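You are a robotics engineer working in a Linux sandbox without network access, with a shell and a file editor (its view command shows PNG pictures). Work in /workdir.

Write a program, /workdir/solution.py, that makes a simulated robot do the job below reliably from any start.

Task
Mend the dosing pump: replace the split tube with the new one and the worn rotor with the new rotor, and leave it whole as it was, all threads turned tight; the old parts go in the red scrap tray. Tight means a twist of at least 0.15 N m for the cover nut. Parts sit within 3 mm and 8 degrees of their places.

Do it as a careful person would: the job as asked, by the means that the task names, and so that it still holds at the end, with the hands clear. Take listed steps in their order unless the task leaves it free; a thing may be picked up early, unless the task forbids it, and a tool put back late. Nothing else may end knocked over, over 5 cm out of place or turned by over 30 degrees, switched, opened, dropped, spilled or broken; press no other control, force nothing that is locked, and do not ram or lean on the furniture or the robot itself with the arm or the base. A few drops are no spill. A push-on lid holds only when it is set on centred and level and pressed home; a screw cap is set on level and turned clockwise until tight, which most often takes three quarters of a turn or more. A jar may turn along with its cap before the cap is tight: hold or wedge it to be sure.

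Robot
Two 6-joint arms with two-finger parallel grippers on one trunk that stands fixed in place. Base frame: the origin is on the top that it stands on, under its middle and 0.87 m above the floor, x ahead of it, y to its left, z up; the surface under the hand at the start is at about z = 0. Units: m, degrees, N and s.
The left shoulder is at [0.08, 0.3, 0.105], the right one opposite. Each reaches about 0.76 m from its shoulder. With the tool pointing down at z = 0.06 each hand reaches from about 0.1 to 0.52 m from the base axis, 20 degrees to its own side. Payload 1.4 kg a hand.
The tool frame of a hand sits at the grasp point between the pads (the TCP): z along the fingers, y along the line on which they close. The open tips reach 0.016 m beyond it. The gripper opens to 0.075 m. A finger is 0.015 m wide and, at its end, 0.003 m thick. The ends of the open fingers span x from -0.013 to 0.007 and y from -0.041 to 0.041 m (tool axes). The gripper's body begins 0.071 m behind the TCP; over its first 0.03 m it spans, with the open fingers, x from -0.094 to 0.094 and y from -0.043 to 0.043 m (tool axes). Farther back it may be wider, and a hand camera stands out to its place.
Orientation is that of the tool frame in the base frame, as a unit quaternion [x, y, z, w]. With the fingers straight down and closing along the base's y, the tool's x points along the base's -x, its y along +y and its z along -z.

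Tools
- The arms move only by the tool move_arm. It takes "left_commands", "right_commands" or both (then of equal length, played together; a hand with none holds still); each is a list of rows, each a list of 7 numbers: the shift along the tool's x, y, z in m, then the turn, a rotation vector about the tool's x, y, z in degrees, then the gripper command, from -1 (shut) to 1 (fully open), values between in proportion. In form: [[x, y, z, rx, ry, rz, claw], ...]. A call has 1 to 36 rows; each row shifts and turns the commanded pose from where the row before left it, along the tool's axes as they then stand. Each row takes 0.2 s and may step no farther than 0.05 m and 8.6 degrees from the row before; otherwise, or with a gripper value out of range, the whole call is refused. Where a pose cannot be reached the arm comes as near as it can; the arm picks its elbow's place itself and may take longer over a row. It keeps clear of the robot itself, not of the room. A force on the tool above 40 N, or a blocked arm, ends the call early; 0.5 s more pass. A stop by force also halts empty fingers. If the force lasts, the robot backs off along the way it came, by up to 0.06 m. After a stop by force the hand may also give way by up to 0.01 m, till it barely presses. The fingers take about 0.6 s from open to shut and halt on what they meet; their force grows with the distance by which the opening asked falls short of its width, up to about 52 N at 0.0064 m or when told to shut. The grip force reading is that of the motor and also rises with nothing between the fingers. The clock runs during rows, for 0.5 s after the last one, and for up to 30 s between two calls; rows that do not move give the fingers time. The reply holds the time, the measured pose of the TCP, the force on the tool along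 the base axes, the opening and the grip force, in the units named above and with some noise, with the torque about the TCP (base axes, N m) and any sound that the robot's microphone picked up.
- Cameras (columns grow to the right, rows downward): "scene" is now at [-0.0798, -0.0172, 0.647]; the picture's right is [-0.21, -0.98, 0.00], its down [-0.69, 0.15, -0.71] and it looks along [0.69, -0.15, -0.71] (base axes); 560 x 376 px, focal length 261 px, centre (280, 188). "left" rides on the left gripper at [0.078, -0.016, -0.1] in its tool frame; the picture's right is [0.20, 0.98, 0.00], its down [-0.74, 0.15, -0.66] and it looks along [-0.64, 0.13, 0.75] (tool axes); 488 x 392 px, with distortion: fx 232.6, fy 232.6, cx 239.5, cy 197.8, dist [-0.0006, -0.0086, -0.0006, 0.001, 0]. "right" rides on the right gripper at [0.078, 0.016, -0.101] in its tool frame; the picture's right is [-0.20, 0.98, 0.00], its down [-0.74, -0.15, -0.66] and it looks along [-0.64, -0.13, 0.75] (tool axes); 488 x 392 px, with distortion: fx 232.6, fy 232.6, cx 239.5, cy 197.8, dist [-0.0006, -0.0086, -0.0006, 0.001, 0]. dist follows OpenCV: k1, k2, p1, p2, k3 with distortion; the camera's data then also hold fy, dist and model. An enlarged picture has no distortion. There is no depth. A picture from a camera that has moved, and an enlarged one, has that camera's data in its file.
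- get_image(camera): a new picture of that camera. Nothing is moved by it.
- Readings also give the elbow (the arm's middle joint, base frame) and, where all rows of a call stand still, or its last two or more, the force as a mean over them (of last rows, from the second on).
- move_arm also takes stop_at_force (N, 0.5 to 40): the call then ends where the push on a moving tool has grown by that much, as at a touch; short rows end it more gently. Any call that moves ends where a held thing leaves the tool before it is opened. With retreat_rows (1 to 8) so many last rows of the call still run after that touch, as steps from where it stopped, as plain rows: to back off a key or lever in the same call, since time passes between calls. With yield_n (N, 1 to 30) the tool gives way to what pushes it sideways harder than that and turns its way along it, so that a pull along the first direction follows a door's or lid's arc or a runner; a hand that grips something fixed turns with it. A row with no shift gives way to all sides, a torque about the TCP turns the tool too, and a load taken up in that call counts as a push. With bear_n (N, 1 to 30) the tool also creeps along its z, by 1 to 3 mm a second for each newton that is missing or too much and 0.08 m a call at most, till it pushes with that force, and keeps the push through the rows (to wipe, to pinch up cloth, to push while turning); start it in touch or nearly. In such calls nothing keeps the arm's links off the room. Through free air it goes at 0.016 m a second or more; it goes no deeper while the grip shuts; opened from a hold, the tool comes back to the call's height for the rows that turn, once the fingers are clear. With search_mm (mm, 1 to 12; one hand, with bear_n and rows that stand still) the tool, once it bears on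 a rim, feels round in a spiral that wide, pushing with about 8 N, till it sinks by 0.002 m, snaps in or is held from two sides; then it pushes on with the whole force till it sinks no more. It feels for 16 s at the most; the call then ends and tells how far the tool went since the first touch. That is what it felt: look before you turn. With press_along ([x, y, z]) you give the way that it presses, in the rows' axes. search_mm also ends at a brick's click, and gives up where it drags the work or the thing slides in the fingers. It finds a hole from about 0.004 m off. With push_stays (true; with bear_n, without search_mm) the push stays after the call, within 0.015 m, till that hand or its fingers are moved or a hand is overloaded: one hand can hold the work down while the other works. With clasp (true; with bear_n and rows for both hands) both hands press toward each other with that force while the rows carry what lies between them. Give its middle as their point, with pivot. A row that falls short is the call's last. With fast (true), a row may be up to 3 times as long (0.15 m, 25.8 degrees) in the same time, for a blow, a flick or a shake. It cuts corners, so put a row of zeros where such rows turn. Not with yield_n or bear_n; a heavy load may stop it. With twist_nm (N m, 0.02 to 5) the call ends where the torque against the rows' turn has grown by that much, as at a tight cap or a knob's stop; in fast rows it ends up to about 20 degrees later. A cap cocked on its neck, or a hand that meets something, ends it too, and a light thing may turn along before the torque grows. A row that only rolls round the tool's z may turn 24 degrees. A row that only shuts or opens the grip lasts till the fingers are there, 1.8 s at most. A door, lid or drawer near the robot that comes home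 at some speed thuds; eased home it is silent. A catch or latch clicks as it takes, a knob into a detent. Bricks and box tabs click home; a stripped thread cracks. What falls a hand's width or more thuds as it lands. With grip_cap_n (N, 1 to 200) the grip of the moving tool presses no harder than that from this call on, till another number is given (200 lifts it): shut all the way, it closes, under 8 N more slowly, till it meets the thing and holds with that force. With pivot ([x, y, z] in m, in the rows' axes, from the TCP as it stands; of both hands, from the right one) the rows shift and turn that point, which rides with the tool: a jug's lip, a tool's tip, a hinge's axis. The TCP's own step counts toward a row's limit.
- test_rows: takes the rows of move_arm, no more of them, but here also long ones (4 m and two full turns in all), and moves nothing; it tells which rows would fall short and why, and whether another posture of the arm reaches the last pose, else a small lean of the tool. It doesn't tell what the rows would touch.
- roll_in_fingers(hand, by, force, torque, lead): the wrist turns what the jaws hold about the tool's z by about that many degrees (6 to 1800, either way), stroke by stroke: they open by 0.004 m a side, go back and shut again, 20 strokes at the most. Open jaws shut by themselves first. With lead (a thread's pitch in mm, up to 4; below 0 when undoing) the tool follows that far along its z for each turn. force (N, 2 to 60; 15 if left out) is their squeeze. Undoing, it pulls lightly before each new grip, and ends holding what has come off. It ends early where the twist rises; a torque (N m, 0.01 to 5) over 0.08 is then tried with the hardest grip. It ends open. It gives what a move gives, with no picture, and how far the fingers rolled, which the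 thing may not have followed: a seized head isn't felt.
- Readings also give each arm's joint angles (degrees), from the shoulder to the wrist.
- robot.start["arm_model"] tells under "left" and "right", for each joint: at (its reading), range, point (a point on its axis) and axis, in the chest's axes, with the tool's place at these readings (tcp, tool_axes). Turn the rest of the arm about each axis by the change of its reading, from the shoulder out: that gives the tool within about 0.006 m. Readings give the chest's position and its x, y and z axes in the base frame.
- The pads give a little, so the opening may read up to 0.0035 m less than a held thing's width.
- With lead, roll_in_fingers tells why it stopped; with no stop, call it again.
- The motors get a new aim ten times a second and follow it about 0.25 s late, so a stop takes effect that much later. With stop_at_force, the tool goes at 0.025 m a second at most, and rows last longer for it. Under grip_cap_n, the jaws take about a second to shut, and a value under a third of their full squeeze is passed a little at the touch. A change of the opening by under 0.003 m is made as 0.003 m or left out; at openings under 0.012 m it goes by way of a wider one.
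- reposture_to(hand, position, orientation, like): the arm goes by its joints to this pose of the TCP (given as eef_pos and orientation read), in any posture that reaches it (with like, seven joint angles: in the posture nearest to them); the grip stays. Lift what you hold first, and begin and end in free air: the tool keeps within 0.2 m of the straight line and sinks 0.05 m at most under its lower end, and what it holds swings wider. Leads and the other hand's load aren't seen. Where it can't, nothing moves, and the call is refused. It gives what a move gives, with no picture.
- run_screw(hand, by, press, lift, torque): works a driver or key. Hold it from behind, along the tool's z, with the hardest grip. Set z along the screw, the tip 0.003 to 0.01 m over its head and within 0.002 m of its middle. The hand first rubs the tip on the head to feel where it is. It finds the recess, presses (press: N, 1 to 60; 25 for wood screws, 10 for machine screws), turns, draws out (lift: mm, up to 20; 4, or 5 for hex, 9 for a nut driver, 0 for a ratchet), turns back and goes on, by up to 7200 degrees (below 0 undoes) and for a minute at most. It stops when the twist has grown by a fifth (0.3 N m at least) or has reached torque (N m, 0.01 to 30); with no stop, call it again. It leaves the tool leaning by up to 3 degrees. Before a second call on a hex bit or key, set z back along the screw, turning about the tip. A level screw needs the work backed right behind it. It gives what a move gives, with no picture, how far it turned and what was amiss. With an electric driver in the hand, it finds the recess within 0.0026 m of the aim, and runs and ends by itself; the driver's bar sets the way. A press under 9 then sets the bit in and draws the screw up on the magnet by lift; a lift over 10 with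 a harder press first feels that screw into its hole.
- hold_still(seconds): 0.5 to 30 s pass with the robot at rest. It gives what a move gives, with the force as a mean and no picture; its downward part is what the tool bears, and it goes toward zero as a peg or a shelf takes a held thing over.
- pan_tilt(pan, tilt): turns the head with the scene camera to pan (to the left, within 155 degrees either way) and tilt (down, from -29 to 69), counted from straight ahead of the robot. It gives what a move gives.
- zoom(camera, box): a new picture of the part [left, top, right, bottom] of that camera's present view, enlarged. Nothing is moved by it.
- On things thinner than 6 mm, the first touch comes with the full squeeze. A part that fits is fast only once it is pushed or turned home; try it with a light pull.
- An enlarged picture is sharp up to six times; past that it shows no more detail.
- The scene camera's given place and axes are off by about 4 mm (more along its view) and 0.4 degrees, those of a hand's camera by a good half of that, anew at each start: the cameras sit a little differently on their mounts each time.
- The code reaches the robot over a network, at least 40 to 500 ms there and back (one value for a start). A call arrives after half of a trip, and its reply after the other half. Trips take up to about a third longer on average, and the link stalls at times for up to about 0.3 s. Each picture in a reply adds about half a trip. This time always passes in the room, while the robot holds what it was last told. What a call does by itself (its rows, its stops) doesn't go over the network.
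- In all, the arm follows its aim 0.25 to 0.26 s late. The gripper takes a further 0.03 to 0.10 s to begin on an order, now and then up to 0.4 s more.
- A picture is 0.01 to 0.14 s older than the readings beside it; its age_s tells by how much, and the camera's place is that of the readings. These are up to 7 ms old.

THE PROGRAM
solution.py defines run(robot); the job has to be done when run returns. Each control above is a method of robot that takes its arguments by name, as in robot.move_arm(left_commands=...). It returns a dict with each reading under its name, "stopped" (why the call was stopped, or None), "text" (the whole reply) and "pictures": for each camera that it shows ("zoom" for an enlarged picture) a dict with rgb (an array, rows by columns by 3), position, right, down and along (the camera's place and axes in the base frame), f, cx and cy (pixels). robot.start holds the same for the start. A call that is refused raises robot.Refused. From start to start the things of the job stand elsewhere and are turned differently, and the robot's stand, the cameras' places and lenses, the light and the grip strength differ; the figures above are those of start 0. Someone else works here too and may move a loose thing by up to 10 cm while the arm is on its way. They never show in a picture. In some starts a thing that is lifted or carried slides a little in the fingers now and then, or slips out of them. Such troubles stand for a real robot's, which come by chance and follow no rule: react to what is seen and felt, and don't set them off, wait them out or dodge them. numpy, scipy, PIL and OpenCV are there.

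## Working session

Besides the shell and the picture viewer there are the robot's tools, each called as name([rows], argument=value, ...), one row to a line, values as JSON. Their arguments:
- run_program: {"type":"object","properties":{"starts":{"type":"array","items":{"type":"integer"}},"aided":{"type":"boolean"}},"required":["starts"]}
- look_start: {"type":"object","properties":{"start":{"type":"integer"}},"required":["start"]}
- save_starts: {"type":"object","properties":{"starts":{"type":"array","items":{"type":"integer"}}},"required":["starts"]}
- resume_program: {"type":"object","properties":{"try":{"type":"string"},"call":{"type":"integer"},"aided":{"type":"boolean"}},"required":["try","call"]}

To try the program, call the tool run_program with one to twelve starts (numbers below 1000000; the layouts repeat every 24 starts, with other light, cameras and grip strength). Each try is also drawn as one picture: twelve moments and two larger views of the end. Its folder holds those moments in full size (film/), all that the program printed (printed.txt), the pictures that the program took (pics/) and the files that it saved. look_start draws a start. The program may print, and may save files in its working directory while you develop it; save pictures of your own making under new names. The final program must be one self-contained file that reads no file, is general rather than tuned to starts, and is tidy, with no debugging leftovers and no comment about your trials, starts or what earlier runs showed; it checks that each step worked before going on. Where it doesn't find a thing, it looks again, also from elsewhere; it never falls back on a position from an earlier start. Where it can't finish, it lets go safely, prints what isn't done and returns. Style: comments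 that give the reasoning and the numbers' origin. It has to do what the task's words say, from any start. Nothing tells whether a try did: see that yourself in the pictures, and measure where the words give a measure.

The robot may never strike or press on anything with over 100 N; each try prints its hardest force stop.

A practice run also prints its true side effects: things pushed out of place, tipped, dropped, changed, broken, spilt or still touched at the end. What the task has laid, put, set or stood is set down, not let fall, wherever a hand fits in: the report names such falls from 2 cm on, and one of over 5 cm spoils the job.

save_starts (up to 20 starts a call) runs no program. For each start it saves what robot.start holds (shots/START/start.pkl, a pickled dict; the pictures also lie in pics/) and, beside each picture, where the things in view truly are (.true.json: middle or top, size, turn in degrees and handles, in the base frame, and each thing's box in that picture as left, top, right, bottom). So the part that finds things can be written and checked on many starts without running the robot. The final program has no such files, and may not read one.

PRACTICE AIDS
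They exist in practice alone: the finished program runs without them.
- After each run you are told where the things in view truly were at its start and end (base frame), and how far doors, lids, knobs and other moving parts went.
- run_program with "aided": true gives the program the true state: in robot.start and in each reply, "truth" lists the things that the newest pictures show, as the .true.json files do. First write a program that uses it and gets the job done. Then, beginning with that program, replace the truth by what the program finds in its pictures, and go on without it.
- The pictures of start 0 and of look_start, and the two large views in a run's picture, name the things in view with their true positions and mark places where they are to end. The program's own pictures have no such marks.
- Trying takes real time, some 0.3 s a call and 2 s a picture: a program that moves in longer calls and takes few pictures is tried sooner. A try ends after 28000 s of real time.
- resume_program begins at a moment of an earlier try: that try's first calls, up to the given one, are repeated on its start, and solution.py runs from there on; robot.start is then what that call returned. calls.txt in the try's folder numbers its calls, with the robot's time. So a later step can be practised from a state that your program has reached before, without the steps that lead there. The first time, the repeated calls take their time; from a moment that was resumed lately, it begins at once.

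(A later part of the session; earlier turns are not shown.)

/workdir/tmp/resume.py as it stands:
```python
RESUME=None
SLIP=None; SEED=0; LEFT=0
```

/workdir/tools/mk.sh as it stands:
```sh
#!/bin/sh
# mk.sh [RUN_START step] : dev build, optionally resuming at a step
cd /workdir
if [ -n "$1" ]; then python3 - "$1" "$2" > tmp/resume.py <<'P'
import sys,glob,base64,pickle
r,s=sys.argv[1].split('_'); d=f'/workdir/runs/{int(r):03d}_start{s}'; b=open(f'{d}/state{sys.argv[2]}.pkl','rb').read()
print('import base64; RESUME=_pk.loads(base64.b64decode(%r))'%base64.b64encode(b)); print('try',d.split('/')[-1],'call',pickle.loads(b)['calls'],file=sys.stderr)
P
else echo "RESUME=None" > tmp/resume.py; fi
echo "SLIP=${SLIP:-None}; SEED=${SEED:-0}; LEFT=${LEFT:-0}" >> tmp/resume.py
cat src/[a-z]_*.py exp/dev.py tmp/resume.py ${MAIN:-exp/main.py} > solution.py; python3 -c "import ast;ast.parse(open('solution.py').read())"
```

run_program(starts=[274,252,253,254,255,256,257,258,259,260,261,262])

```text
start 274: the program ran to its end; ended at 724 s after 585 calls; force stops 0; side effects: none; picture: runs/040_start274/film.png
truly, at the start (base frame, m): dosing pump middle [0.391, -0.026, 0.051], turned -70.0 degrees; new tube middle [0.349, 0.217, 0.021], turned 57.0 degrees; new rotor middle [0.477, 0.201, 0.016], turned 110.0 degrees; pump cover middle [0.401, -0.022, 0.069], turned -70.0 degrees; cover nut middle [0.396, -0.023, 0.1], turned -70.0 degrees; split tube middle [0.381, -0.029, 0.063], turned -70.0 degrees; worn rotor middle [0.396, -0.023, 0.058], turned -70.0 degrees; red scrap tray top [0.345, -0.255, 0.004], turned -79.0 degrees; spares tray middle [0.378, 0.231, 0.006], turned -84.0 degrees; scrap tray middle [0.345, -0.255, 0.016], turned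 -79.0 degrees; pump leaflet middle [0.717, 0.068, 0.133], turned -101.0 degrees
truly, at the end (base frame, m): dosing pump middle [0.391, -0.025, 0.051], turned -70.0 degrees; new tube middle [0.381, -0.029, 0.063], turned -69.0 degrees; new rotor middle [0.396, -0.024, 0.058], turned 110.0 degrees; pump cover middle [0.4, -0.022, 0.069], turned -69.0 degrees; cover nut middle [0.397, -0.023, 0.1], turned 85.0 degrees; split tube middle [0.313, -0.261, 0.021], turned 92.0 degrees; worn rotor middle [0.406, -0.242, 0.016], turned 91.0 degrees; red scrap tray top [0.345, -0.255, 0.004], turned -79.0 degrees; scrap tray middle [0.345, -0.255, 0.016], turned -79.0 degrees; spares tray middle [0.378, 0.231, 0.006], turned -84.0 degrees
The pump is mended, and the old parts are in the scrap tray.

start 252: the program ran to its end; ended at 712 s after 552 calls; force stops 0; side effects: none; picture: runs/040_start252/film.png
truly, at the start (base frame, m): dosing pump middle [0.341, -0.055, 0.051], turned -113.0 degrees; new tube middle [0.325, 0.234, 0.021], turned -4.0 degrees; new rotor middle [0.23, 0.246, 0.016], turned 85.0 degrees; pump cover middle [0.35, -0.059, 0.069], turned -113.0 degrees; cover nut middle [0.346, -0.057, 0.1], turned -113.0 degrees; split tube middle [0.331, -0.051, 0.063], turned -113.0 degrees; worn rotor middle [0.346, -0.057, 0.058], turned -113.0 degrees; red scrap tray top [0.424, -0.285, 0.004], turned -72.0 degrees; scrap tray middle [0.424, -0.285, 0.016], turned -72.0 degrees; spares tray middle [0.349, 0.2, 0.006], turned -86.0 degrees; pump leaflet middle [0.701, -0.135, 0.133], turned -87.0 degrees
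truly, at the end (base frame, m): dosing pump middle [0.343, -0.058, 0.051], turned -110.0 degrees; new tube middle [0.334, -0.054, 0.063], turned -110.0 degrees; new rotor middle [0.349, -0.061, 0.058], turned 70.0 degrees; pump cover middle [0.353, -0.061, 0.069], turned -109.0 degrees; cover nut middle [0.349, -0.06, 0.1], turned 28.0 degrees; split tube middle [0.411, -0.291, 0.021], turned 25.0 degrees; worn rotor middle [0.481, -0.268, 0.016], turned 115.0 degrees; red scrap tray top [0.424, -0.285, 0.004], turned -72.0 degrees; scrap tray middle [0.424, -0.285, 0.016], turned -72.0 degrees; spares tray middle [0.349, 0.2, 0.006], turned -86.0 degrees
The pump is mended, and the old parts are in the scrap tray.

start 253: the program ran to its end; ended at 906 s after 668 calls; force stops 0; side effects: none; picture: runs/040_start253/film.png
truly, at the start (base frame, m): dosing pump middle [0.398, -0.053, 0.051], turned -94.0 degrees; new tube middle [0.389, 0.175, 0.021], turned 113.0 degrees; new rotor middle [0.386, 0.292, 0.016], turned 158.0 degrees; pump cover middle [0.409, -0.054, 0.069], turned -94.0 degrees; cover nut middle [0.404, -0.054, 0.1], turned -94.0 degrees; split tube middle [0.388, -0.053, 0.063], turned -94.0 degrees; worn rotor middle [0.404, -0.054, 0.058], turned -94.0 degrees; red scrap tray top [0.433, -0.286, 0.004], turned -93.0 degrees; scrap tray middle [0.433, -0.286, 0.016], turned -93.0 degrees; spares tray middle [0.344, 0.215, 0.006], turned -94.0 degrees; pump leaflet middle [0.696, -0.006, 0.133], turned -100.0 degrees
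truly, at the end (base frame, m): dosing pump middle [0.399, -0.054, 0.051], turned -94.0 degrees; new tube middle [0.388, -0.052, 0.063], turned -93.0 degrees; new rotor middle [0.405, -0.054, 0.058], turned -94.0 degrees; pump cover middle [0.409, -0.054, 0.069], turned -93.0 degrees; cover nut middle [0.405, -0.054, 0.1], turned 31.0 degrees; split tube middle [0.402, -0.287, 0.021], turned 83.0 degrees; worn rotor middle [0.496, -0.289, 0.016], turned 83.0 degrees; red scrap tray top [0.433, -0.286, 0.004], turned -93.0 degrees; scrap tray middle [0.433, -0.286, 0.016], turned -93.0 degrees; spares tray middle [0.344, 0.215, 0.006], turned -94.0 degrees
The pump is mended, and the old parts are in the scrap tray.

start 254: the program ran to its end; ended at 668 s after 526 calls; force stops 0; side effects: none; picture: runs/040_start254/film.png
truly, at the start (base frame, m): dosing pump middle [0.283, 0.02, 0.051], turned -85.0 degrees; new tube middle [0.457, 0.213, 0.021], turned -88.0 degrees; new rotor middle [0.306, 0.237, 0.016], turned 116.0 degrees; pump cover middle [0.293, 0.021, 0.069], turned -85.0 degrees; cover nut middle [0.289, 0.02, 0.1], turned -85.0 degrees; split tube middle [0.272, 0.019, 0.063], turned -85.0 degrees; worn rotor middle [0.289, 0.02, 0.058], turned -85.0 degrees; red scrap tray top [0.387, -0.277, 0.004], turned -94.0 degrees; scrap tray middle [0.387, -0.277, 0.016], turned -94.0 degrees; spares tray middle [0.423, 0.26, 0.006], turned -86.0 degrees; pump leaflet middle [0.74, -0.047, 0.133], turned -87.0 degrees
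truly, at the end (base frame, m): dosing pump middle [0.281, 0.021, 0.051], turned -86.0 degrees; new tube middle [0.271, 0.02, 0.063], turned -86.0 degrees; new rotor middle [0.287, 0.021, 0.058], turned 94.0 degrees; pump cover middle [0.292, 0.021, 0.069], turned -86.0 degrees; cover nut middle [0.287, 0.021, 0.1], turned -127.0 degrees; split tube middle [0.354, -0.275, 0.021], turned 91.0 degrees; worn rotor middle [0.448, -0.281, 0.016], turned 91.0 degrees; red scrap tray top [0.387, -0.277, 0.004], turned -94.0 degrees; scrap tray middle [0.387, -0.277, 0.016], turned -94.0 degrees; spares tray middle [0.423, 0.26, 0.006], turned -86.0 degrees
The pump is mended, and the old parts are in the scrap tray.

start 255: the program ran to its end; ended at 703 s after 541 calls; force stops 0; side effects: none; picture: runs/040_start255/film.png
truly, at the start (base frame, m): dosing pump middle [0.338, -0.042, 0.051], turned -86.0 degrees; new tube middle [0.417, 0.171, 0.021], turned -104.0 degrees; new rotor middle [0.304, 0.262, 0.016], turned -139.0 degrees; pump cover middle [0.348, -0.041, 0.069], turned -86.0 degrees; cover nut middle [0.344, -0.041, 0.1], turned -86.0 degrees; split tube middle [0.327, -0.042, 0.063], turned -86.0 degrees; worn rotor middle [0.344, -0.041, 0.058], turned -86.0 degrees; red scrap tray top [0.366, -0.257, 0.004], turned -93.0 degrees; scrap tray middle [0.366, -0.257, 0.016], turned -93.0 degrees; spares tray middle [0.413, 0.218, 0.006], turned -93.0 degrees; pump leaflet middle [0.73, -0.068, 0.133], turned -100.0 degrees
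truly, at the end (base frame, m): dosing pump middle [0.337, -0.041, 0.051], turned -86.0 degrees; new tube middle [0.327, -0.042, 0.063], turned -87.0 degrees; new rotor middle [0.344, -0.041, 0.058], turned 94.0 degrees; pump cover middle [0.348, -0.04, 0.069], turned -86.0 degrees; cover nut middle [0.343, -0.041, 0.1], turned -113.0 degrees; split tube middle [0.333, -0.258, 0.021], turned 90.0 degrees; worn rotor middle [0.428, -0.26, 0.016], turned 90.0 degrees; red scrap tray top [0.366, -0.257, 0.004], turned -93.0 degrees; scrap tray middle [0.366, -0.257, 0.016], turned -93.0 degrees; spares tray middle [0.413, 0.218, 0.006], turned -93.0 degrees
The pump is mended, and the old parts are in the scrap tray.

start 256: the program ran to its end; ended at 1114 s after 728 calls; force stops 0; side effects: none; picture: runs/040_start256/film.png
truly, at the start (base frame, m): dosing pump middle [0.329, 0.01, 0.051], turned -113.0 degrees; new tube middle [0.403, 0.332, 0.021], turned 103.0 degrees; new rotor middle [0.287, 0.237, 0.016], turned 77.0 degrees; pump cover middle [0.338, 0.006, 0.069], turned -113.0 degrees; cover nut middle [0.334, 0.008, 0.1], turned -113.0 degrees; split tube middle [0.319, 0.014, 0.063], turned -113.0 degrees; worn rotor middle [0.334, 0.008, 0.058], turned -113.0 degrees; red scrap tray top [0.378, -0.255, 0.004], turned -95.0 degrees; spares tray middle [0.369, 0.273, 0.006], turned -88.0 degrees; scrap tray middle [0.378, -0.255, 0.016], turned -95.0 degrees; pump leaflet middle [0.751, 0.143, 0.133], turned -93.0 degrees
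truly, at the end (base frame, m): dosing pump middle [0.327, 0.009, 0.051], turned -111.0 degrees; new tube middle [0.317, 0.013, 0.063], turned -112.0 degrees; new rotor middle [0.332, 0.007, 0.058], turned -111.0 degrees; pump cover middle [0.337, 0.005, 0.069], turned -111.0 degrees; cover nut middle [0.332, 0.007, 0.1], turned 41.0 degrees; split tube middle [0.349, -0.252, 0.021], turned 92.0 degrees; worn rotor middle [0.44, -0.261, 0.016], turned 92.0 degrees; red scrap tray top [0.378, -0.255, 0.004], turned -95.0 degrees; spares tray middle [0.369, 0.273, 0.006], turned -88.0 degrees; scrap tray middle [0.378, -0.255, 0.016], turned -95.0 degrees
The pump is mended, and the old parts are in the scrap tray.

start 257: the program ran to its end; ended at 718 s after 521 calls; force stops 0; side effects: none; picture: runs/040_start257/film.png
truly, at the start (base frame, m): dosing pump middle [0.277, -0.007, 0.051], turned -108.0 degrees; new tube middle [0.389, 0.222, 0.021], turned -172.0 degrees; new rotor middle [0.296, 0.238, 0.016], turned 129.0 degrees; pump cover middle [0.287, -0.01, 0.069], turned -108.0 degrees; cover nut middle [0.282, -0.009, 0.1], turned -108.0 degrees; split tube middle [0.267, -0.004, 0.063], turned -108.0 degrees; worn rotor middle [0.282, -0.009, 0.058], turned -108.0 degrees; red scrap tray top [0.417, -0.249, 0.004], turned -81.0 degrees; spares tray middle [0.352, 0.27, 0.006], turned -92.0 degrees; scrap tray middle [0.417, -0.249, 0.016], turned -81.0 degrees; pump leaflet middle [0.759, 0.133, 0.133], turned -95.0 degrees
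truly, at the end (base frame, m): dosing pump middle [0.277, -0.007, 0.051], turned -108.0 degrees; new tube middle [0.267, -0.004, 0.063], turned -108.0 degrees; new rotor middle [0.283, -0.009, 0.058], turned 71.0 degrees; pump cover middle [0.287, -0.01, 0.069], turned -107.0 degrees; cover nut middle [0.282, -0.009, 0.1], turned 90.0 degrees; split tube middle [0.384, -0.253, 0.021], turned 111.0 degrees; worn rotor middle [0.475, -0.24, 0.016], turned 111.0 degrees; red scrap tray top [0.417, -0.249, 0.004], turned -81.0 degrees; spares tray middle [0.352, 0.27, 0.006], turned -92.0 degrees; scrap tray middle [0.417, -0.249, 0.016], turned -81.0 degrees
The pump is mended, and the old parts are in the scrap tray.

start 258: the program ran to its end; ended at 768 s after 490 calls; force stops 0; side effects: none; picture: runs/040_start258/film.png
truly, at the start (base frame, m): dosing pump middle [0.207, -0.069, 0.051], turned -134.0 degrees; new tube middle [0.389, 0.286, 0.021], turned 78.0 degrees; new rotor middle [0.439, 0.152, 0.016], turned -45.0 degrees; pump cover middle [0.215, -0.077, 0.069], turned -134.0 degrees; cover nut middle [0.211, -0.074, 0.1], turned -134.0 degrees; split tube middle [0.2, -0.062, 0.063], turned -134.0 degrees; worn rotor middle [0.211, -0.074, 0.058], turned -134.0 degrees; red scrap tray top [0.466, -0.182, 0.004], turned -78.0 degrees; spares tray middle [0.388, 0.205, 0.006], turned -93.0 degrees; scrap tray middle [0.466, -0.182, 0.016], turned -78.0 degrees; pump leaflet middle [0.734, -0.069, 0.133], turned -90.0 degrees
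truly, at the end (base frame, m): dosing pump middle [0.203, -0.068, 0.051], turned -137.0 degrees; new tube middle [0.196, -0.061, 0.063], turned -137.0 degrees; new rotor middle [0.207, -0.073, 0.058], turned -137.0 degrees; pump cover middle [0.21, -0.076, 0.069], turned -136.0 degrees; cover nut middle [0.207, -0.072, 0.1], turned -6.0 degrees; split tube middle [0.436, -0.192, 0.021], turned 89.0 degrees; worn rotor middle [0.528, -0.17, 0.016], turned 89.0 degrees; red scrap tray top [0.466, -0.182, 0.004], turned -78.0 degrees; spares tray middle [0.388, 0.205, 0.006], turned -93.0 degrees; scrap tray middle [0.466, -0.182, 0.016], turned -78.0 degrees
The pump is mended, and the old parts are in the scrap tray.

start 259: the program ran to its end; ended at 720 s after 516 calls; force stops 0; side effects: none; picture: runs/040_start259/film.png
truly, at the start (base frame, m): dosing pump middle [0.261, 0.004, 0.051], turned -77.0 degrees; new tube middle [0.465, 0.261, 0.021], turned 70.0 degrees; new rotor middle [0.361, 0.268, 0.016], turned -106.0 degrees; pump cover middle [0.272, 0.006, 0.069], turned -77.0 degrees; cover nut middle [0.267, 0.005, 0.1], turned -77.0 degrees; split tube middle [0.251, 0.002, 0.063], turned -77.0 degrees; worn rotor middle [0.267, 0.005, 0.058], turned -77.0 degrees; red scrap tray top [0.427, -0.225, 0.004], turned -89.0 degrees; spares tray middle [0.447, 0.266, 0.006], turned -86.0 degrees; scrap tray middle [0.427, -0.225, 0.016], turned -89.0 degrees; pump leaflet middle [0.74, 0.131, 0.133], turned -90.0 degrees
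truly, at the end (base frame, m): dosing pump middle [0.261, 0.004, 0.051], turned -77.0 degrees; new tube middle [0.251, 0.002, 0.063], turned -77.0 degrees; new rotor middle [0.267, 0.006, 0.058], turned 103.0 degrees; pump cover middle [0.272, 0.007, 0.069], turned -77.0 degrees; cover nut middle [0.267, 0.006, 0.1], turned -95.0 degrees; split tube middle [0.396, -0.227, 0.021], turned 105.0 degrees; worn rotor middle [0.488, -0.223, 0.016], turned 104.0 degrees; red scrap tray top [0.427, -0.225, 0.004], turned -89.0 degrees; spares tray middle [0.447, 0.266, 0.006], turned -86.0 degrees; scrap tray middle [0.427, -0.225, 0.016], turned -89.0 degrees
The pump is mended, and the old parts are in the scrap tray.

start 260: the program ran to its end; ended at 1020 s after 616 calls; force stops 0; side effects: none; picture: runs/040_start260/film.png
truly, at the start (base frame, m): dosing pump middle [0.412, -0.061, 0.051], turned -96.0 degrees; new tube middle [0.343, 0.244, 0.021], turned 3.0 degrees; new rotor middle [0.261, 0.202, 0.016], turned -136.0 degrees; pump cover middle [0.423, -0.063, 0.069], turned -96.0 degrees; cover nut middle [0.418, -0.062, 0.1], turned -96.0 degrees; split tube middle [0.402, -0.06, 0.063], turned -96.0 degrees; worn rotor middle [0.418, -0.062, 0.058], turned -96.0 degrees; red scrap tray top [0.355, -0.26, 0.004], turned -83.0 degrees; scrap tray middle [0.355, -0.26, 0.016], turned -83.0 degrees; spares tray middle [0.361, 0.206, 0.006], turned -85.0 degrees; pump leaflet middle [0.69, 0.052, 0.133], turned -99.0 degrees
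truly, at the end (base frame, m): dosing pump middle [0.413, -0.062, 0.051], turned -95.0 degrees; new tube middle [0.403, -0.06, 0.063], turned -95.0 degrees; new rotor middle [0.419, -0.063, 0.058], turned -96.0 degrees; pump cover middle [0.423, -0.063, 0.069], turned -96.0 degrees; cover nut middle [0.419, -0.062, 0.1], turned 97.0 degrees; split tube middle [0.326, -0.263, 0.021], turned 92.0 degrees; worn rotor middle [0.419, -0.253, 0.016], turned 91.0 degrees; red scrap tray top [0.355, -0.26, 0.004], turned -83.0 degrees; scrap tray middle [0.355, -0.26, 0.016], turned -83.0 degrees; spares tray middle [0.361, 0.206, 0.006], turned -85.0 degrees
The pump is mended, and the old parts are in the scrap tray.

start 261: the program ran to its end; ended at 997 s after 590 calls; force stops 0; side effects: none; picture: runs/040_start261/film.png
truly, at the start (base frame, m): dosing pump middle [0.304, -0.005, 0.051], turned -104.0 degrees; new tube middle [0.461, 0.247, 0.021], turned -3.0 degrees; new rotor middle [0.343, 0.225, 0.016], turned -161.0 degrees; pump cover middle [0.314, -0.007, 0.069], turned -104.0 degrees; cover nut middle [0.309, -0.006, 0.1], turned -104.0 degrees; split tube middle [0.294, -0.002, 0.063], turned -104.0 degrees; worn rotor middle [0.309, -0.006, 0.058], turned -104.0 degrees; red scrap tray top [0.431, -0.245, 0.004], turned -96.0 degrees; spares tray middle [0.419, 0.267, 0.006], turned -89.0 degrees; scrap tray middle [0.431, -0.245, 0.016], turned -96.0 degrees; pump leaflet middle [0.761, 0.107, 0.133], turned -75.0 degrees
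truly, at the end (base frame, m): dosing pump middle [0.304, -0.005, 0.051], turned -104.0 degrees; new tube middle [0.294, -0.002, 0.063], turned -104.0 degrees; new rotor middle [0.309, -0.006, 0.058], turned 77.0 degrees; pump cover middle [0.314, -0.007, 0.069], turned -105.0 degrees; cover nut middle [0.309, -0.006, 0.1], turned 36.0 degrees; split tube middle [0.415, -0.245, 0.021], turned -20.0 degrees; worn rotor middle [0.49, -0.252, 0.016], turned -109.0 degrees; red scrap tray top [0.431, -0.245, 0.004], turned -96.0 degrees; spares tray middle [0.419, 0.267, 0.006], turned -89.0 degrees; scrap tray middle [0.431, -0.245, 0.016], turned -96.0 degrees
The pump is mended, and the old parts are in the scrap tray.

start 262: the program ran to its end; ended at 636 s after 479 calls; force stops 0; side effects: none; picture: runs/040_start262/film.png
truly, at the start (base frame, m): dosing pump middle [0.303, -0.005, 0.051], turned -122.0 degrees; new tube middle [0.485, 0.319, 0.021], turned -123.0 degrees; new rotor middle [0.335, 0.308, 0.016], turned -95.0 degrees; pump cover middle [0.312, -0.01, 0.069], turned -122.0 degrees; cover nut middle [0.309, -0.008, 0.1], turned -122.0 degrees; split tube middle [0.295, 0.001, 0.063], turned -122.0 degrees; worn rotor middle [0.309, -0.008, 0.058], turned -122.0 degrees; red scrap tray top [0.367, -0.239, 0.004], turned -84.0 degrees; spares tray middle [0.454, 0.265, 0.006], turned -90.0 degrees; scrap tray middle [0.367, -0.239, 0.016], turned -84.0 degrees; pump leaflet middle [0.721, 0.128, 0.133], turned -93.0 degrees
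truly, at the end (base frame, m): dosing pump middle [0.303, -0.005, 0.051], turned -122.0 degrees; new tube middle [0.295, 0.001, 0.063], turned -122.0 degrees; new rotor middle [0.308, -0.007, 0.058], turned -122.0 degrees; pump cover middle [0.312, -0.01, 0.069], turned -121.0 degrees; cover nut middle [0.308, -0.008, 0.1], turned 74.0 degrees; split tube middle [0.337, -0.243, 0.021], turned 94.0 degrees; worn rotor middle [0.427, -0.237, 0.016], turned 94.0 degrees; red scrap tray top [0.367, -0.239, 0.004], turned -84.0 degrees; scrap tray middle [0.367, -0.239, 0.016], turned -84.0 degrees; spares tray middle [0.454, 0.265, 0.006], turned -90.0 degrees
The pump is mended, and the old parts are in the scrap tray.
```

View /workdir/runs/040_start256/film.png

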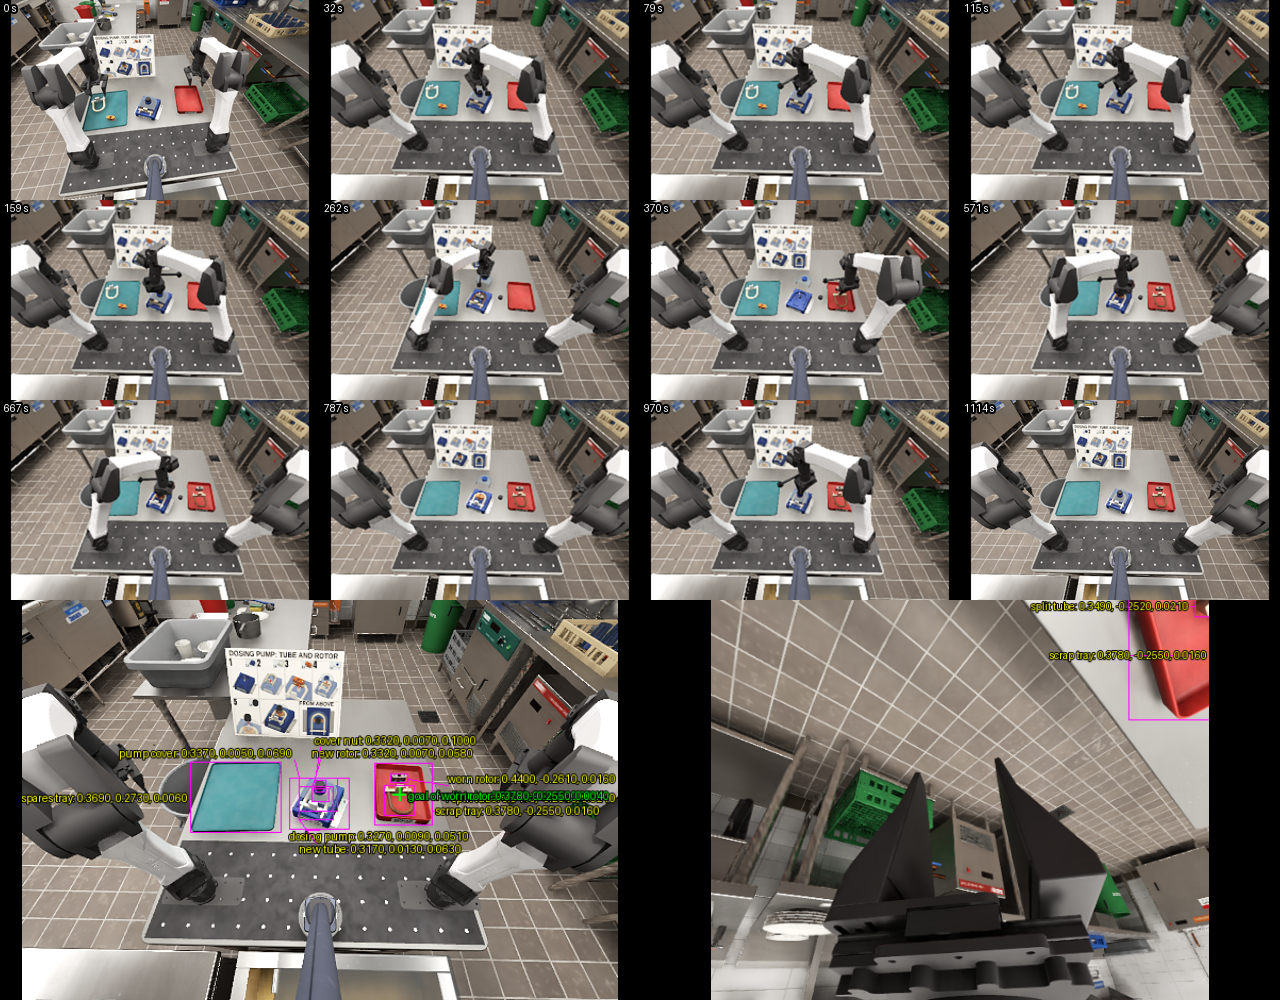

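```bash
cd /workdir; sed -n 1,240p src/d_fit.py
```

```text
# ----------------------------------------------------------------------------------------------
# Fitting a thing's outline to a picture.
# ----------------------------------------------------------------------------------------------

# Each paint has a tone, made of the logarithms of red, green and blue, that is higher in it than in
# whatever it may lie on, and the two values between which a colour comes to count as that paint.
# Differences of logarithms are ratios, which hold in shade and under any exposure.
PAINTS = {'blue': (lambda r, g, b: b - g, 0.2, 0.45),
          'orange': (lambda r, g, b: g - b, 0.25, 0.45),
          'brown': (lambda r, g, b: g - b, 0.1, 0.25),
          'red': (lambda r, g, b: r - g, 0.6, 0.9),
          'pale': (lambda r, g, b: np.minimum(r, g), 3.9, 4.5),
          'black': (lambda r, g, b: -np.maximum(np.maximum(r, g), b), -4.95, -4.55)}
# The share of a model's outline that lies on edges stays under 0.45 where the thing isn't. Where it
# is, shadows and the models' own errors leave 0.6 to 0.95.
SEEN, CLEAR = 0.5, 0.68


def ramp(value, zero, one):
    return np.clip((value - zero) / (one - zero), 0, 1)


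def shade(paint, rgb):
    """A paint's tone in these colours, and from 0 to 1 how much they look like it."""
    formula, zero, one = PAINTS[paint]
    tone = formula(*np.moveaxis(np.log(rgb + 8), -1, 0))
    return tone, ramp(tone, zero, one)


class Picture:
    """An undistorted picture with its camera's place (x right, y down, z along the view)."""

    def __init__(self, data):
        self.rgb = np.asarray(data['rgb'], np.float32)
        self.f = float(data['f'])
        self.centre = np.array([data['cx'], data['cy']], float)
        self.size = np.array(self.rgb.shape[1::-1])
        u, _, vt = np.linalg.svd(np.array([data['right'], data['down'], data['along']], float).T)
        self.camera = pose(u @ vt, data['position'])
        self.blind = []  # what rides with the camera and covers part of its view

    def pixels(self, seen):
        return self.f * seen[..., :2] / np.maximum(seen[..., 2:], 0.005) + self.centre

    def rays(self, pixels):
        flat = (np.asarray(pixels, float) - self.centre) / self.f
        return unit(np.concatenate([flat, np.ones_like(flat[..., :1])], -1))

    def colours(self, pixels):
        at = (pixels - 0.5).astype(np.float32)
        return cv2.remap(self.rgb, at[..., 0], at[..., 1], cv2.INTER_LINEAR, borderMode=cv2.BORDER_REPLICATE)

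    def seen(self, things):
        """(solids, pose) pairs of the base frame as the camera has them, with what rides on it."""
        return [(solids, inverse(self.camera) @ place) for solids, place in things] + self.blind


def first_hit(things, rays):
    """Paint and distance of what each ray meets first among (solids, pose in the camera) pairs."""
    paint = np.full(len(rays), '', dtype='U12')
    depth = np.full(len(rays), np.inf)
    for solids, place in things:
        eye, turned = inverse(place)[:3, 3], rays @ place[:3, :3]
        for solid in solids:
            which, far = solid.entry(eye, turned)
            nearer = far < depth[which]
            depth[which[nearer]], paint[which[nearer]] = far[nearer], solid.paint
    return paint, depth


def outline(picture, solids, place, others=(), spacing=4.0):
    """Points of a thing at which the picture must show a paint end: their normals and that paint."""
    points, normals, paints = [np.zeros((0, 3))], [np.zeros((0, 2))], []
    for solid in solids:
        seen = moved(place, solid.points)
        if solid.paint == 'hidden' or seen[:, 2].min() < 0.01:
            continue
        flat = picture.pixels(seen)
        ring = cv2.convexHull(flat.astype(np.float32), returnPoints=False)[:, 0]
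        ahead = np.roll(ring, -1)
        sides = flat[ahead] - flat[ring]
        length = np.linalg.norm(sides, axis=1)
        ends = np.cumsum(length)
        along = np.arange(spacing / 2, ends[-1], spacing)
        side = np.searchsorted(ends, along)
        share = (1 - (ends[side] - along) / length[side])[:, None]
        points.append(solid.points[ring[side]] * (1 - share) + solid.points[ahead[side]] * share)
        normals.append(unit(sides[side, ::-1] * (1, -1)))
        paints += [solid.paint] * len(side)
    points, normals, paints = np.vstack(points), np.vstack(normals), np.array(paints, dtype='U12')
    flat = picture.pixels(moved(place, points))
    keep = np.all((flat > 4) & (flat < picture.size - 4), axis=1)
    points, normals, paints, flat = points[keep], normals[keep], paints[keep], flat[keep]
    met, depth = first_hit([(solids, place), *others], picture.rays(np.vstack([flat - 1.5 * normals,
                                                                             flat + 1.5 * normals])))
    inside, beyond = met[:len(flat)], met[len(flat):]
    in_front = depth[len(flat):] > np.linalg.norm(moved(place, points), axis=1) - 2 * MM
    keep = (inside == paints) & (beyond != paints) & (beyond != 'hidden') & in_front
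    return points[keep], normals[keep], paints[keep]


def edge_scores(picture, flat, normals, paints, reach):
    """For each whole pixel along each normal: how well a step there fits the paint, and where it is."""
    gap = 3  # blur spreads a step over up to three pixels either way
    steps = np.arange(-reach - gap, reach + gap + 1)
    along = normals[:, None, ::-1] * (1, -1)
    line = flat[:, None] + steps[None, :, None] * normals[:, None]
    rgb = sum(picture.colours(line + k * along) for k in (-1, 0, 1)) / 3
    slope = np.linalg.norm(gaussian_filter1d(rgb, 0.9, axis=1, order=1, mode='nearest'), axis=2)
    fits = np.full((len(flat), 2 * reach + 1), 0.6, np.float32)  # an edge of no known colour counts less
    for paint in set(paints) & set(PAINTS):
        rows = paints == paint
        tone, like = shade(paint, rgb[rows])
        fits[rows] = like[:, :-2 * gap] * ramp(tone[:, :-2 * gap] - tone[:, 2 * gap:], 0.05, 0.3)
    before, here, after = slope[:, gap - 1:-gap - 1], slope[:, gap:-gap], slope[:, gap + 1:-gap + 1]
    peak = (here >= before) & (here > after)
    fine = 0.5 * (before - after) / np.minimum(before + after - 2 * here, -1e-6)
    return np.where(peak, fits * here / (here + 8), 0), np.clip(fine, -0.5, 0.5) + steps[gap:-gap]


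def match(picture, solids, place, others, reach, plain=True):
    """The outline's points, their normals, and the pixel and weight of the best step near each."""
    points, normals, paints = outline(picture, solids, place, others)
    if len(points) == 0:
        return points, normals, normals, np.zeros(0)
    flat = picture.pixels(moved(place, points))
    score, offset = edge_scores(picture, flat, normals, paints, reach)
    best = np.argmax(score * np.exp(-0.5 * (offset / reach) ** 2), axis=1)
    rows = np.arange(len(points))
    weight = ramp(score[rows, best], 0.06, 0.35) * (plain | np.isin(paints, list(PAINTS)))
    return points, normals, flat + offset[rows, best, None] * normals, weight


def residuals(picture, place, points, normals, found):
    """Pixels from each point to its edge, and how they change as the thing turns and shifts."""
    seen = moved(place, points)
    miss = np.sum((found - picture.pixels(seen)) * normals, axis=1)
    push = np.c_[normals, -np.sum(normals * seen[:, :2], axis=1) / seen[:, 2]] * picture.f / seen[:, 2:]
    push = push @ place[:3, :3]
    return miss, np.c_[np.cross(points, push), push]


def vote(picture, solids, place, others, reach, spins=(0,), nearer=(0,)):
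    """Slide the outline within reach to where most of it meets fitting edges: that share and pose."""
    points, normals, paints = outline(picture, solids, place, others, spacing=6.0)
    if len(points) < 10:
        return 0.0, place
    seen = moved(place, points)
    flat, middle = picture.pixels(seen), seen.mean(0)
    span = reach * picture.f / middle[2]
    wide = int(1.7 * span) + 1
    score = edge_scores(picture, flat, normals, paints, wide)[0]
    score = gaussian_filter1d(np.minimum(score, 0.5), max(1.0, span / 16), axis=1)
    slides = np.array(list(product(np.linspace(-span, span, 25), repeat=2)))
    across = slides @ normals.T + wide + 0.5
    best = (0.0, place)
    for spin, closer in product(spins, nearer):
        about = pose(Rotation.from_rotvec(np.radians(spin) * unit(middle)).as_matrix(), closer * unit(middle))
        start = np.sum((picture.pixels(moved(about, seen)) - flat) * normals, axis=1)
        votes = score[np.arange(len(flat)), np.clip((start + across).astype(int), 0, 2 * wide)].mean(1)
        if votes.max() > best[0]:
            best = (votes.max(), shift(*slides[votes.argmax()] * middle[2] / picture.f) @ about @ place)
    return best


def snap(picture, solids, place, guess, others, reach, prior, plain=True):
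    """Pull the outline onto the edges within a reach that shrinks to four pixels or 1 mm, the models' own error."""
    pixels = picture.f / np.linalg.norm(place[:3, 3])
    span, least, share, settled = reach * pixels, max(4.0, MM * pixels), 0.0, 0
    while settled < 2:
        span = max(least, span)
        points, normals, found, weight = match(picture, solids, place, others, int(span), plain)
        if weight.sum() < 8:
            return place, 0.0
        for _ in range(5):
            back = inverse(place) @ guess
            miss, slopes = residuals(picture, place, points, normals, found)
            scale = span / 4
            trust = slopes.T * (weight / (1 + (miss / scale) ** 2) ** 2 / (2 * scale) ** 2)
            pull = trust @ miss + prior @ np.r_[Rotation.from_matrix(back[:3, :3]).as_rotvec(), back[:3, 3]]
            step = np.linalg.solve(prior + trust @ slopes, pull)
            place = place @ pose(Rotation.from_rotvec(step[:3]).as_matrix(), step[3:])
        share = float(np.mean((np.abs(miss) < 0.375 * least) * ramp(weight, 0, 0.5)))
        settled += span == least
        span *= 0.65
    return place, share


def fit(picture, solids, guess, others=(), reach=0.012, spread=(6, 6, 6, 15, 15, 15)):
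    """Refine a thing's pose from a picture, looking for edges within reach; others may cover it.

    spread tells how far the guess may be off (degrees about, and mm along, the base's axes).
    Returns the pose and the share of its outline that lies on edges.
    """
    axes = np.kron(np.eye(2), guess[:3, :3])
    prior = axes.T @ np.diag(1 / np.r_[np.radians(spread[:3]), np.array(spread[3:]) * MM] ** 2) @ axes
    place = guess = inverse(picture.camera) @ guess
    others, steps = picture.seen(others), np.linspace(-1, 1, 5)
    while reach > 4 * MM:
        place = vote(picture, solids, place, others, reach, steps * min(6, 300 * reach), steps * reach / 2)[1]
        reach *= 0.4
    # Plain edges run side by side a few millimetres apart and can catch the wrong line, while those
    # of a known colour can't. So try with and without them, and start afresh while that still gains.
    best = snap(picture, solids, place, guess, others, 3 * MM, prior)
    for wide in (10 * MM, 6 * MM, 8 * MM):
        rough = snap(picture, solids, best[0], guess, others, wide, prior, plain=False)[0]
        again = snap(picture, solids, rough, guess, others, 3 * MM, prior)
        gain = again[1] - best[1]
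        best = max(best, again, key=lambda result: result[1])
        if gain < 0.02 and best[1] > 0.7:
            break
    return rigid(picture.camera @ best[0]), best[1]


class Eye:
    """A camera that takes enlarged pictures of places in the base frame."""

    def __init__(self, robot, name):
        self.robot, self.name = robot, name
        self.wide = Picture(robot.start['pictures'][name])

    def camera(self):
        return self.wide.camera

    def photo(self, points, margin):
        seen = moved(inverse(self.camera()), points)
        flat = self.wide.pixels(seen)
        pad = self.wide.f * margin / np.median(np.linalg.norm(seen, axis=1))
        low = np.clip(flat.min(0) - pad, 0, self.wide.size - 40)
        high = np.clip(flat.max(0) + pad, low + 40, self.wide.size)
        reply = self.robot.zoom(camera=self.name, box=[int(v) for v in (*low, *high)])
        picture = Picture(reply['pictures']['zoom'])
        picture.camera = self.camera()
        return picture
```

```bash
cd /workdir; tools/mk.sh; cat tools/q26.py
```

```text
"""things that moved while a hand was busy with something else"""
import pickle,sys,glob,re,numpy as np
for d in sorted(sum((glob.glob('/workdir/runs/'+a+'_start*') for a in sys.argv[1:]),[])):
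    try: I=pickle.load(open(d+'/log.pkl','rb')); L=open(d+'/out.txt').read().split('\n')
    except Exception: continue
    ev=[]
    for l in L:
        m=re.match(r'\[(\d+)\|\d+\] (=== STEP \d|plan \w+ \w+|lifted|set |sunk|line up|  sink|stroke|pull|tighten|cinch|MISSED|INJECT|LOST|sight|seated|first turn)',l)
        if m: ev.append((int(m[1]),m[2].strip()))
    last={}; t=0; out=[]
    for i,(n,k,r) in enumerate(I):
        t=r.get('time',t); tr={x['name']:x for x in r.get('truth',[]) if 'centre' in x}
        for name in ('dosing pump','scrap tray','spares tray','pump leaflet'):
            if name in tr:
                x=tr[name]; v=np.r_[np.array(x['centre'])*1000,x['yaw'],x['tilt']]
                if name in last:
                    dv=v-last[name]; dv[3]=(dv[3]+180)%360-180
                    if np.abs(dv[:3]).max()>2.1 or abs(dv[3])>2.1 or abs(dv[4])>1.1:
                        before=[e for e in ev if e[0]<=t-1]; step=[e for e in before if e[1].startswith('===')][-1:]
                        out.append('%s@%d(c%d) %s [%s|%s>%s]'%(name.split()[0],t,i,dv.round().astype(int).tolist(),step[0][1][-1] if step else '',before[-1][1] if before else '',([e for e in ev if e[0]>t-1] or [(0,'')])[0][1]))
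                last[name]=v
    if out: print(d[-12:],*out[:5],sep='\n     ')
```

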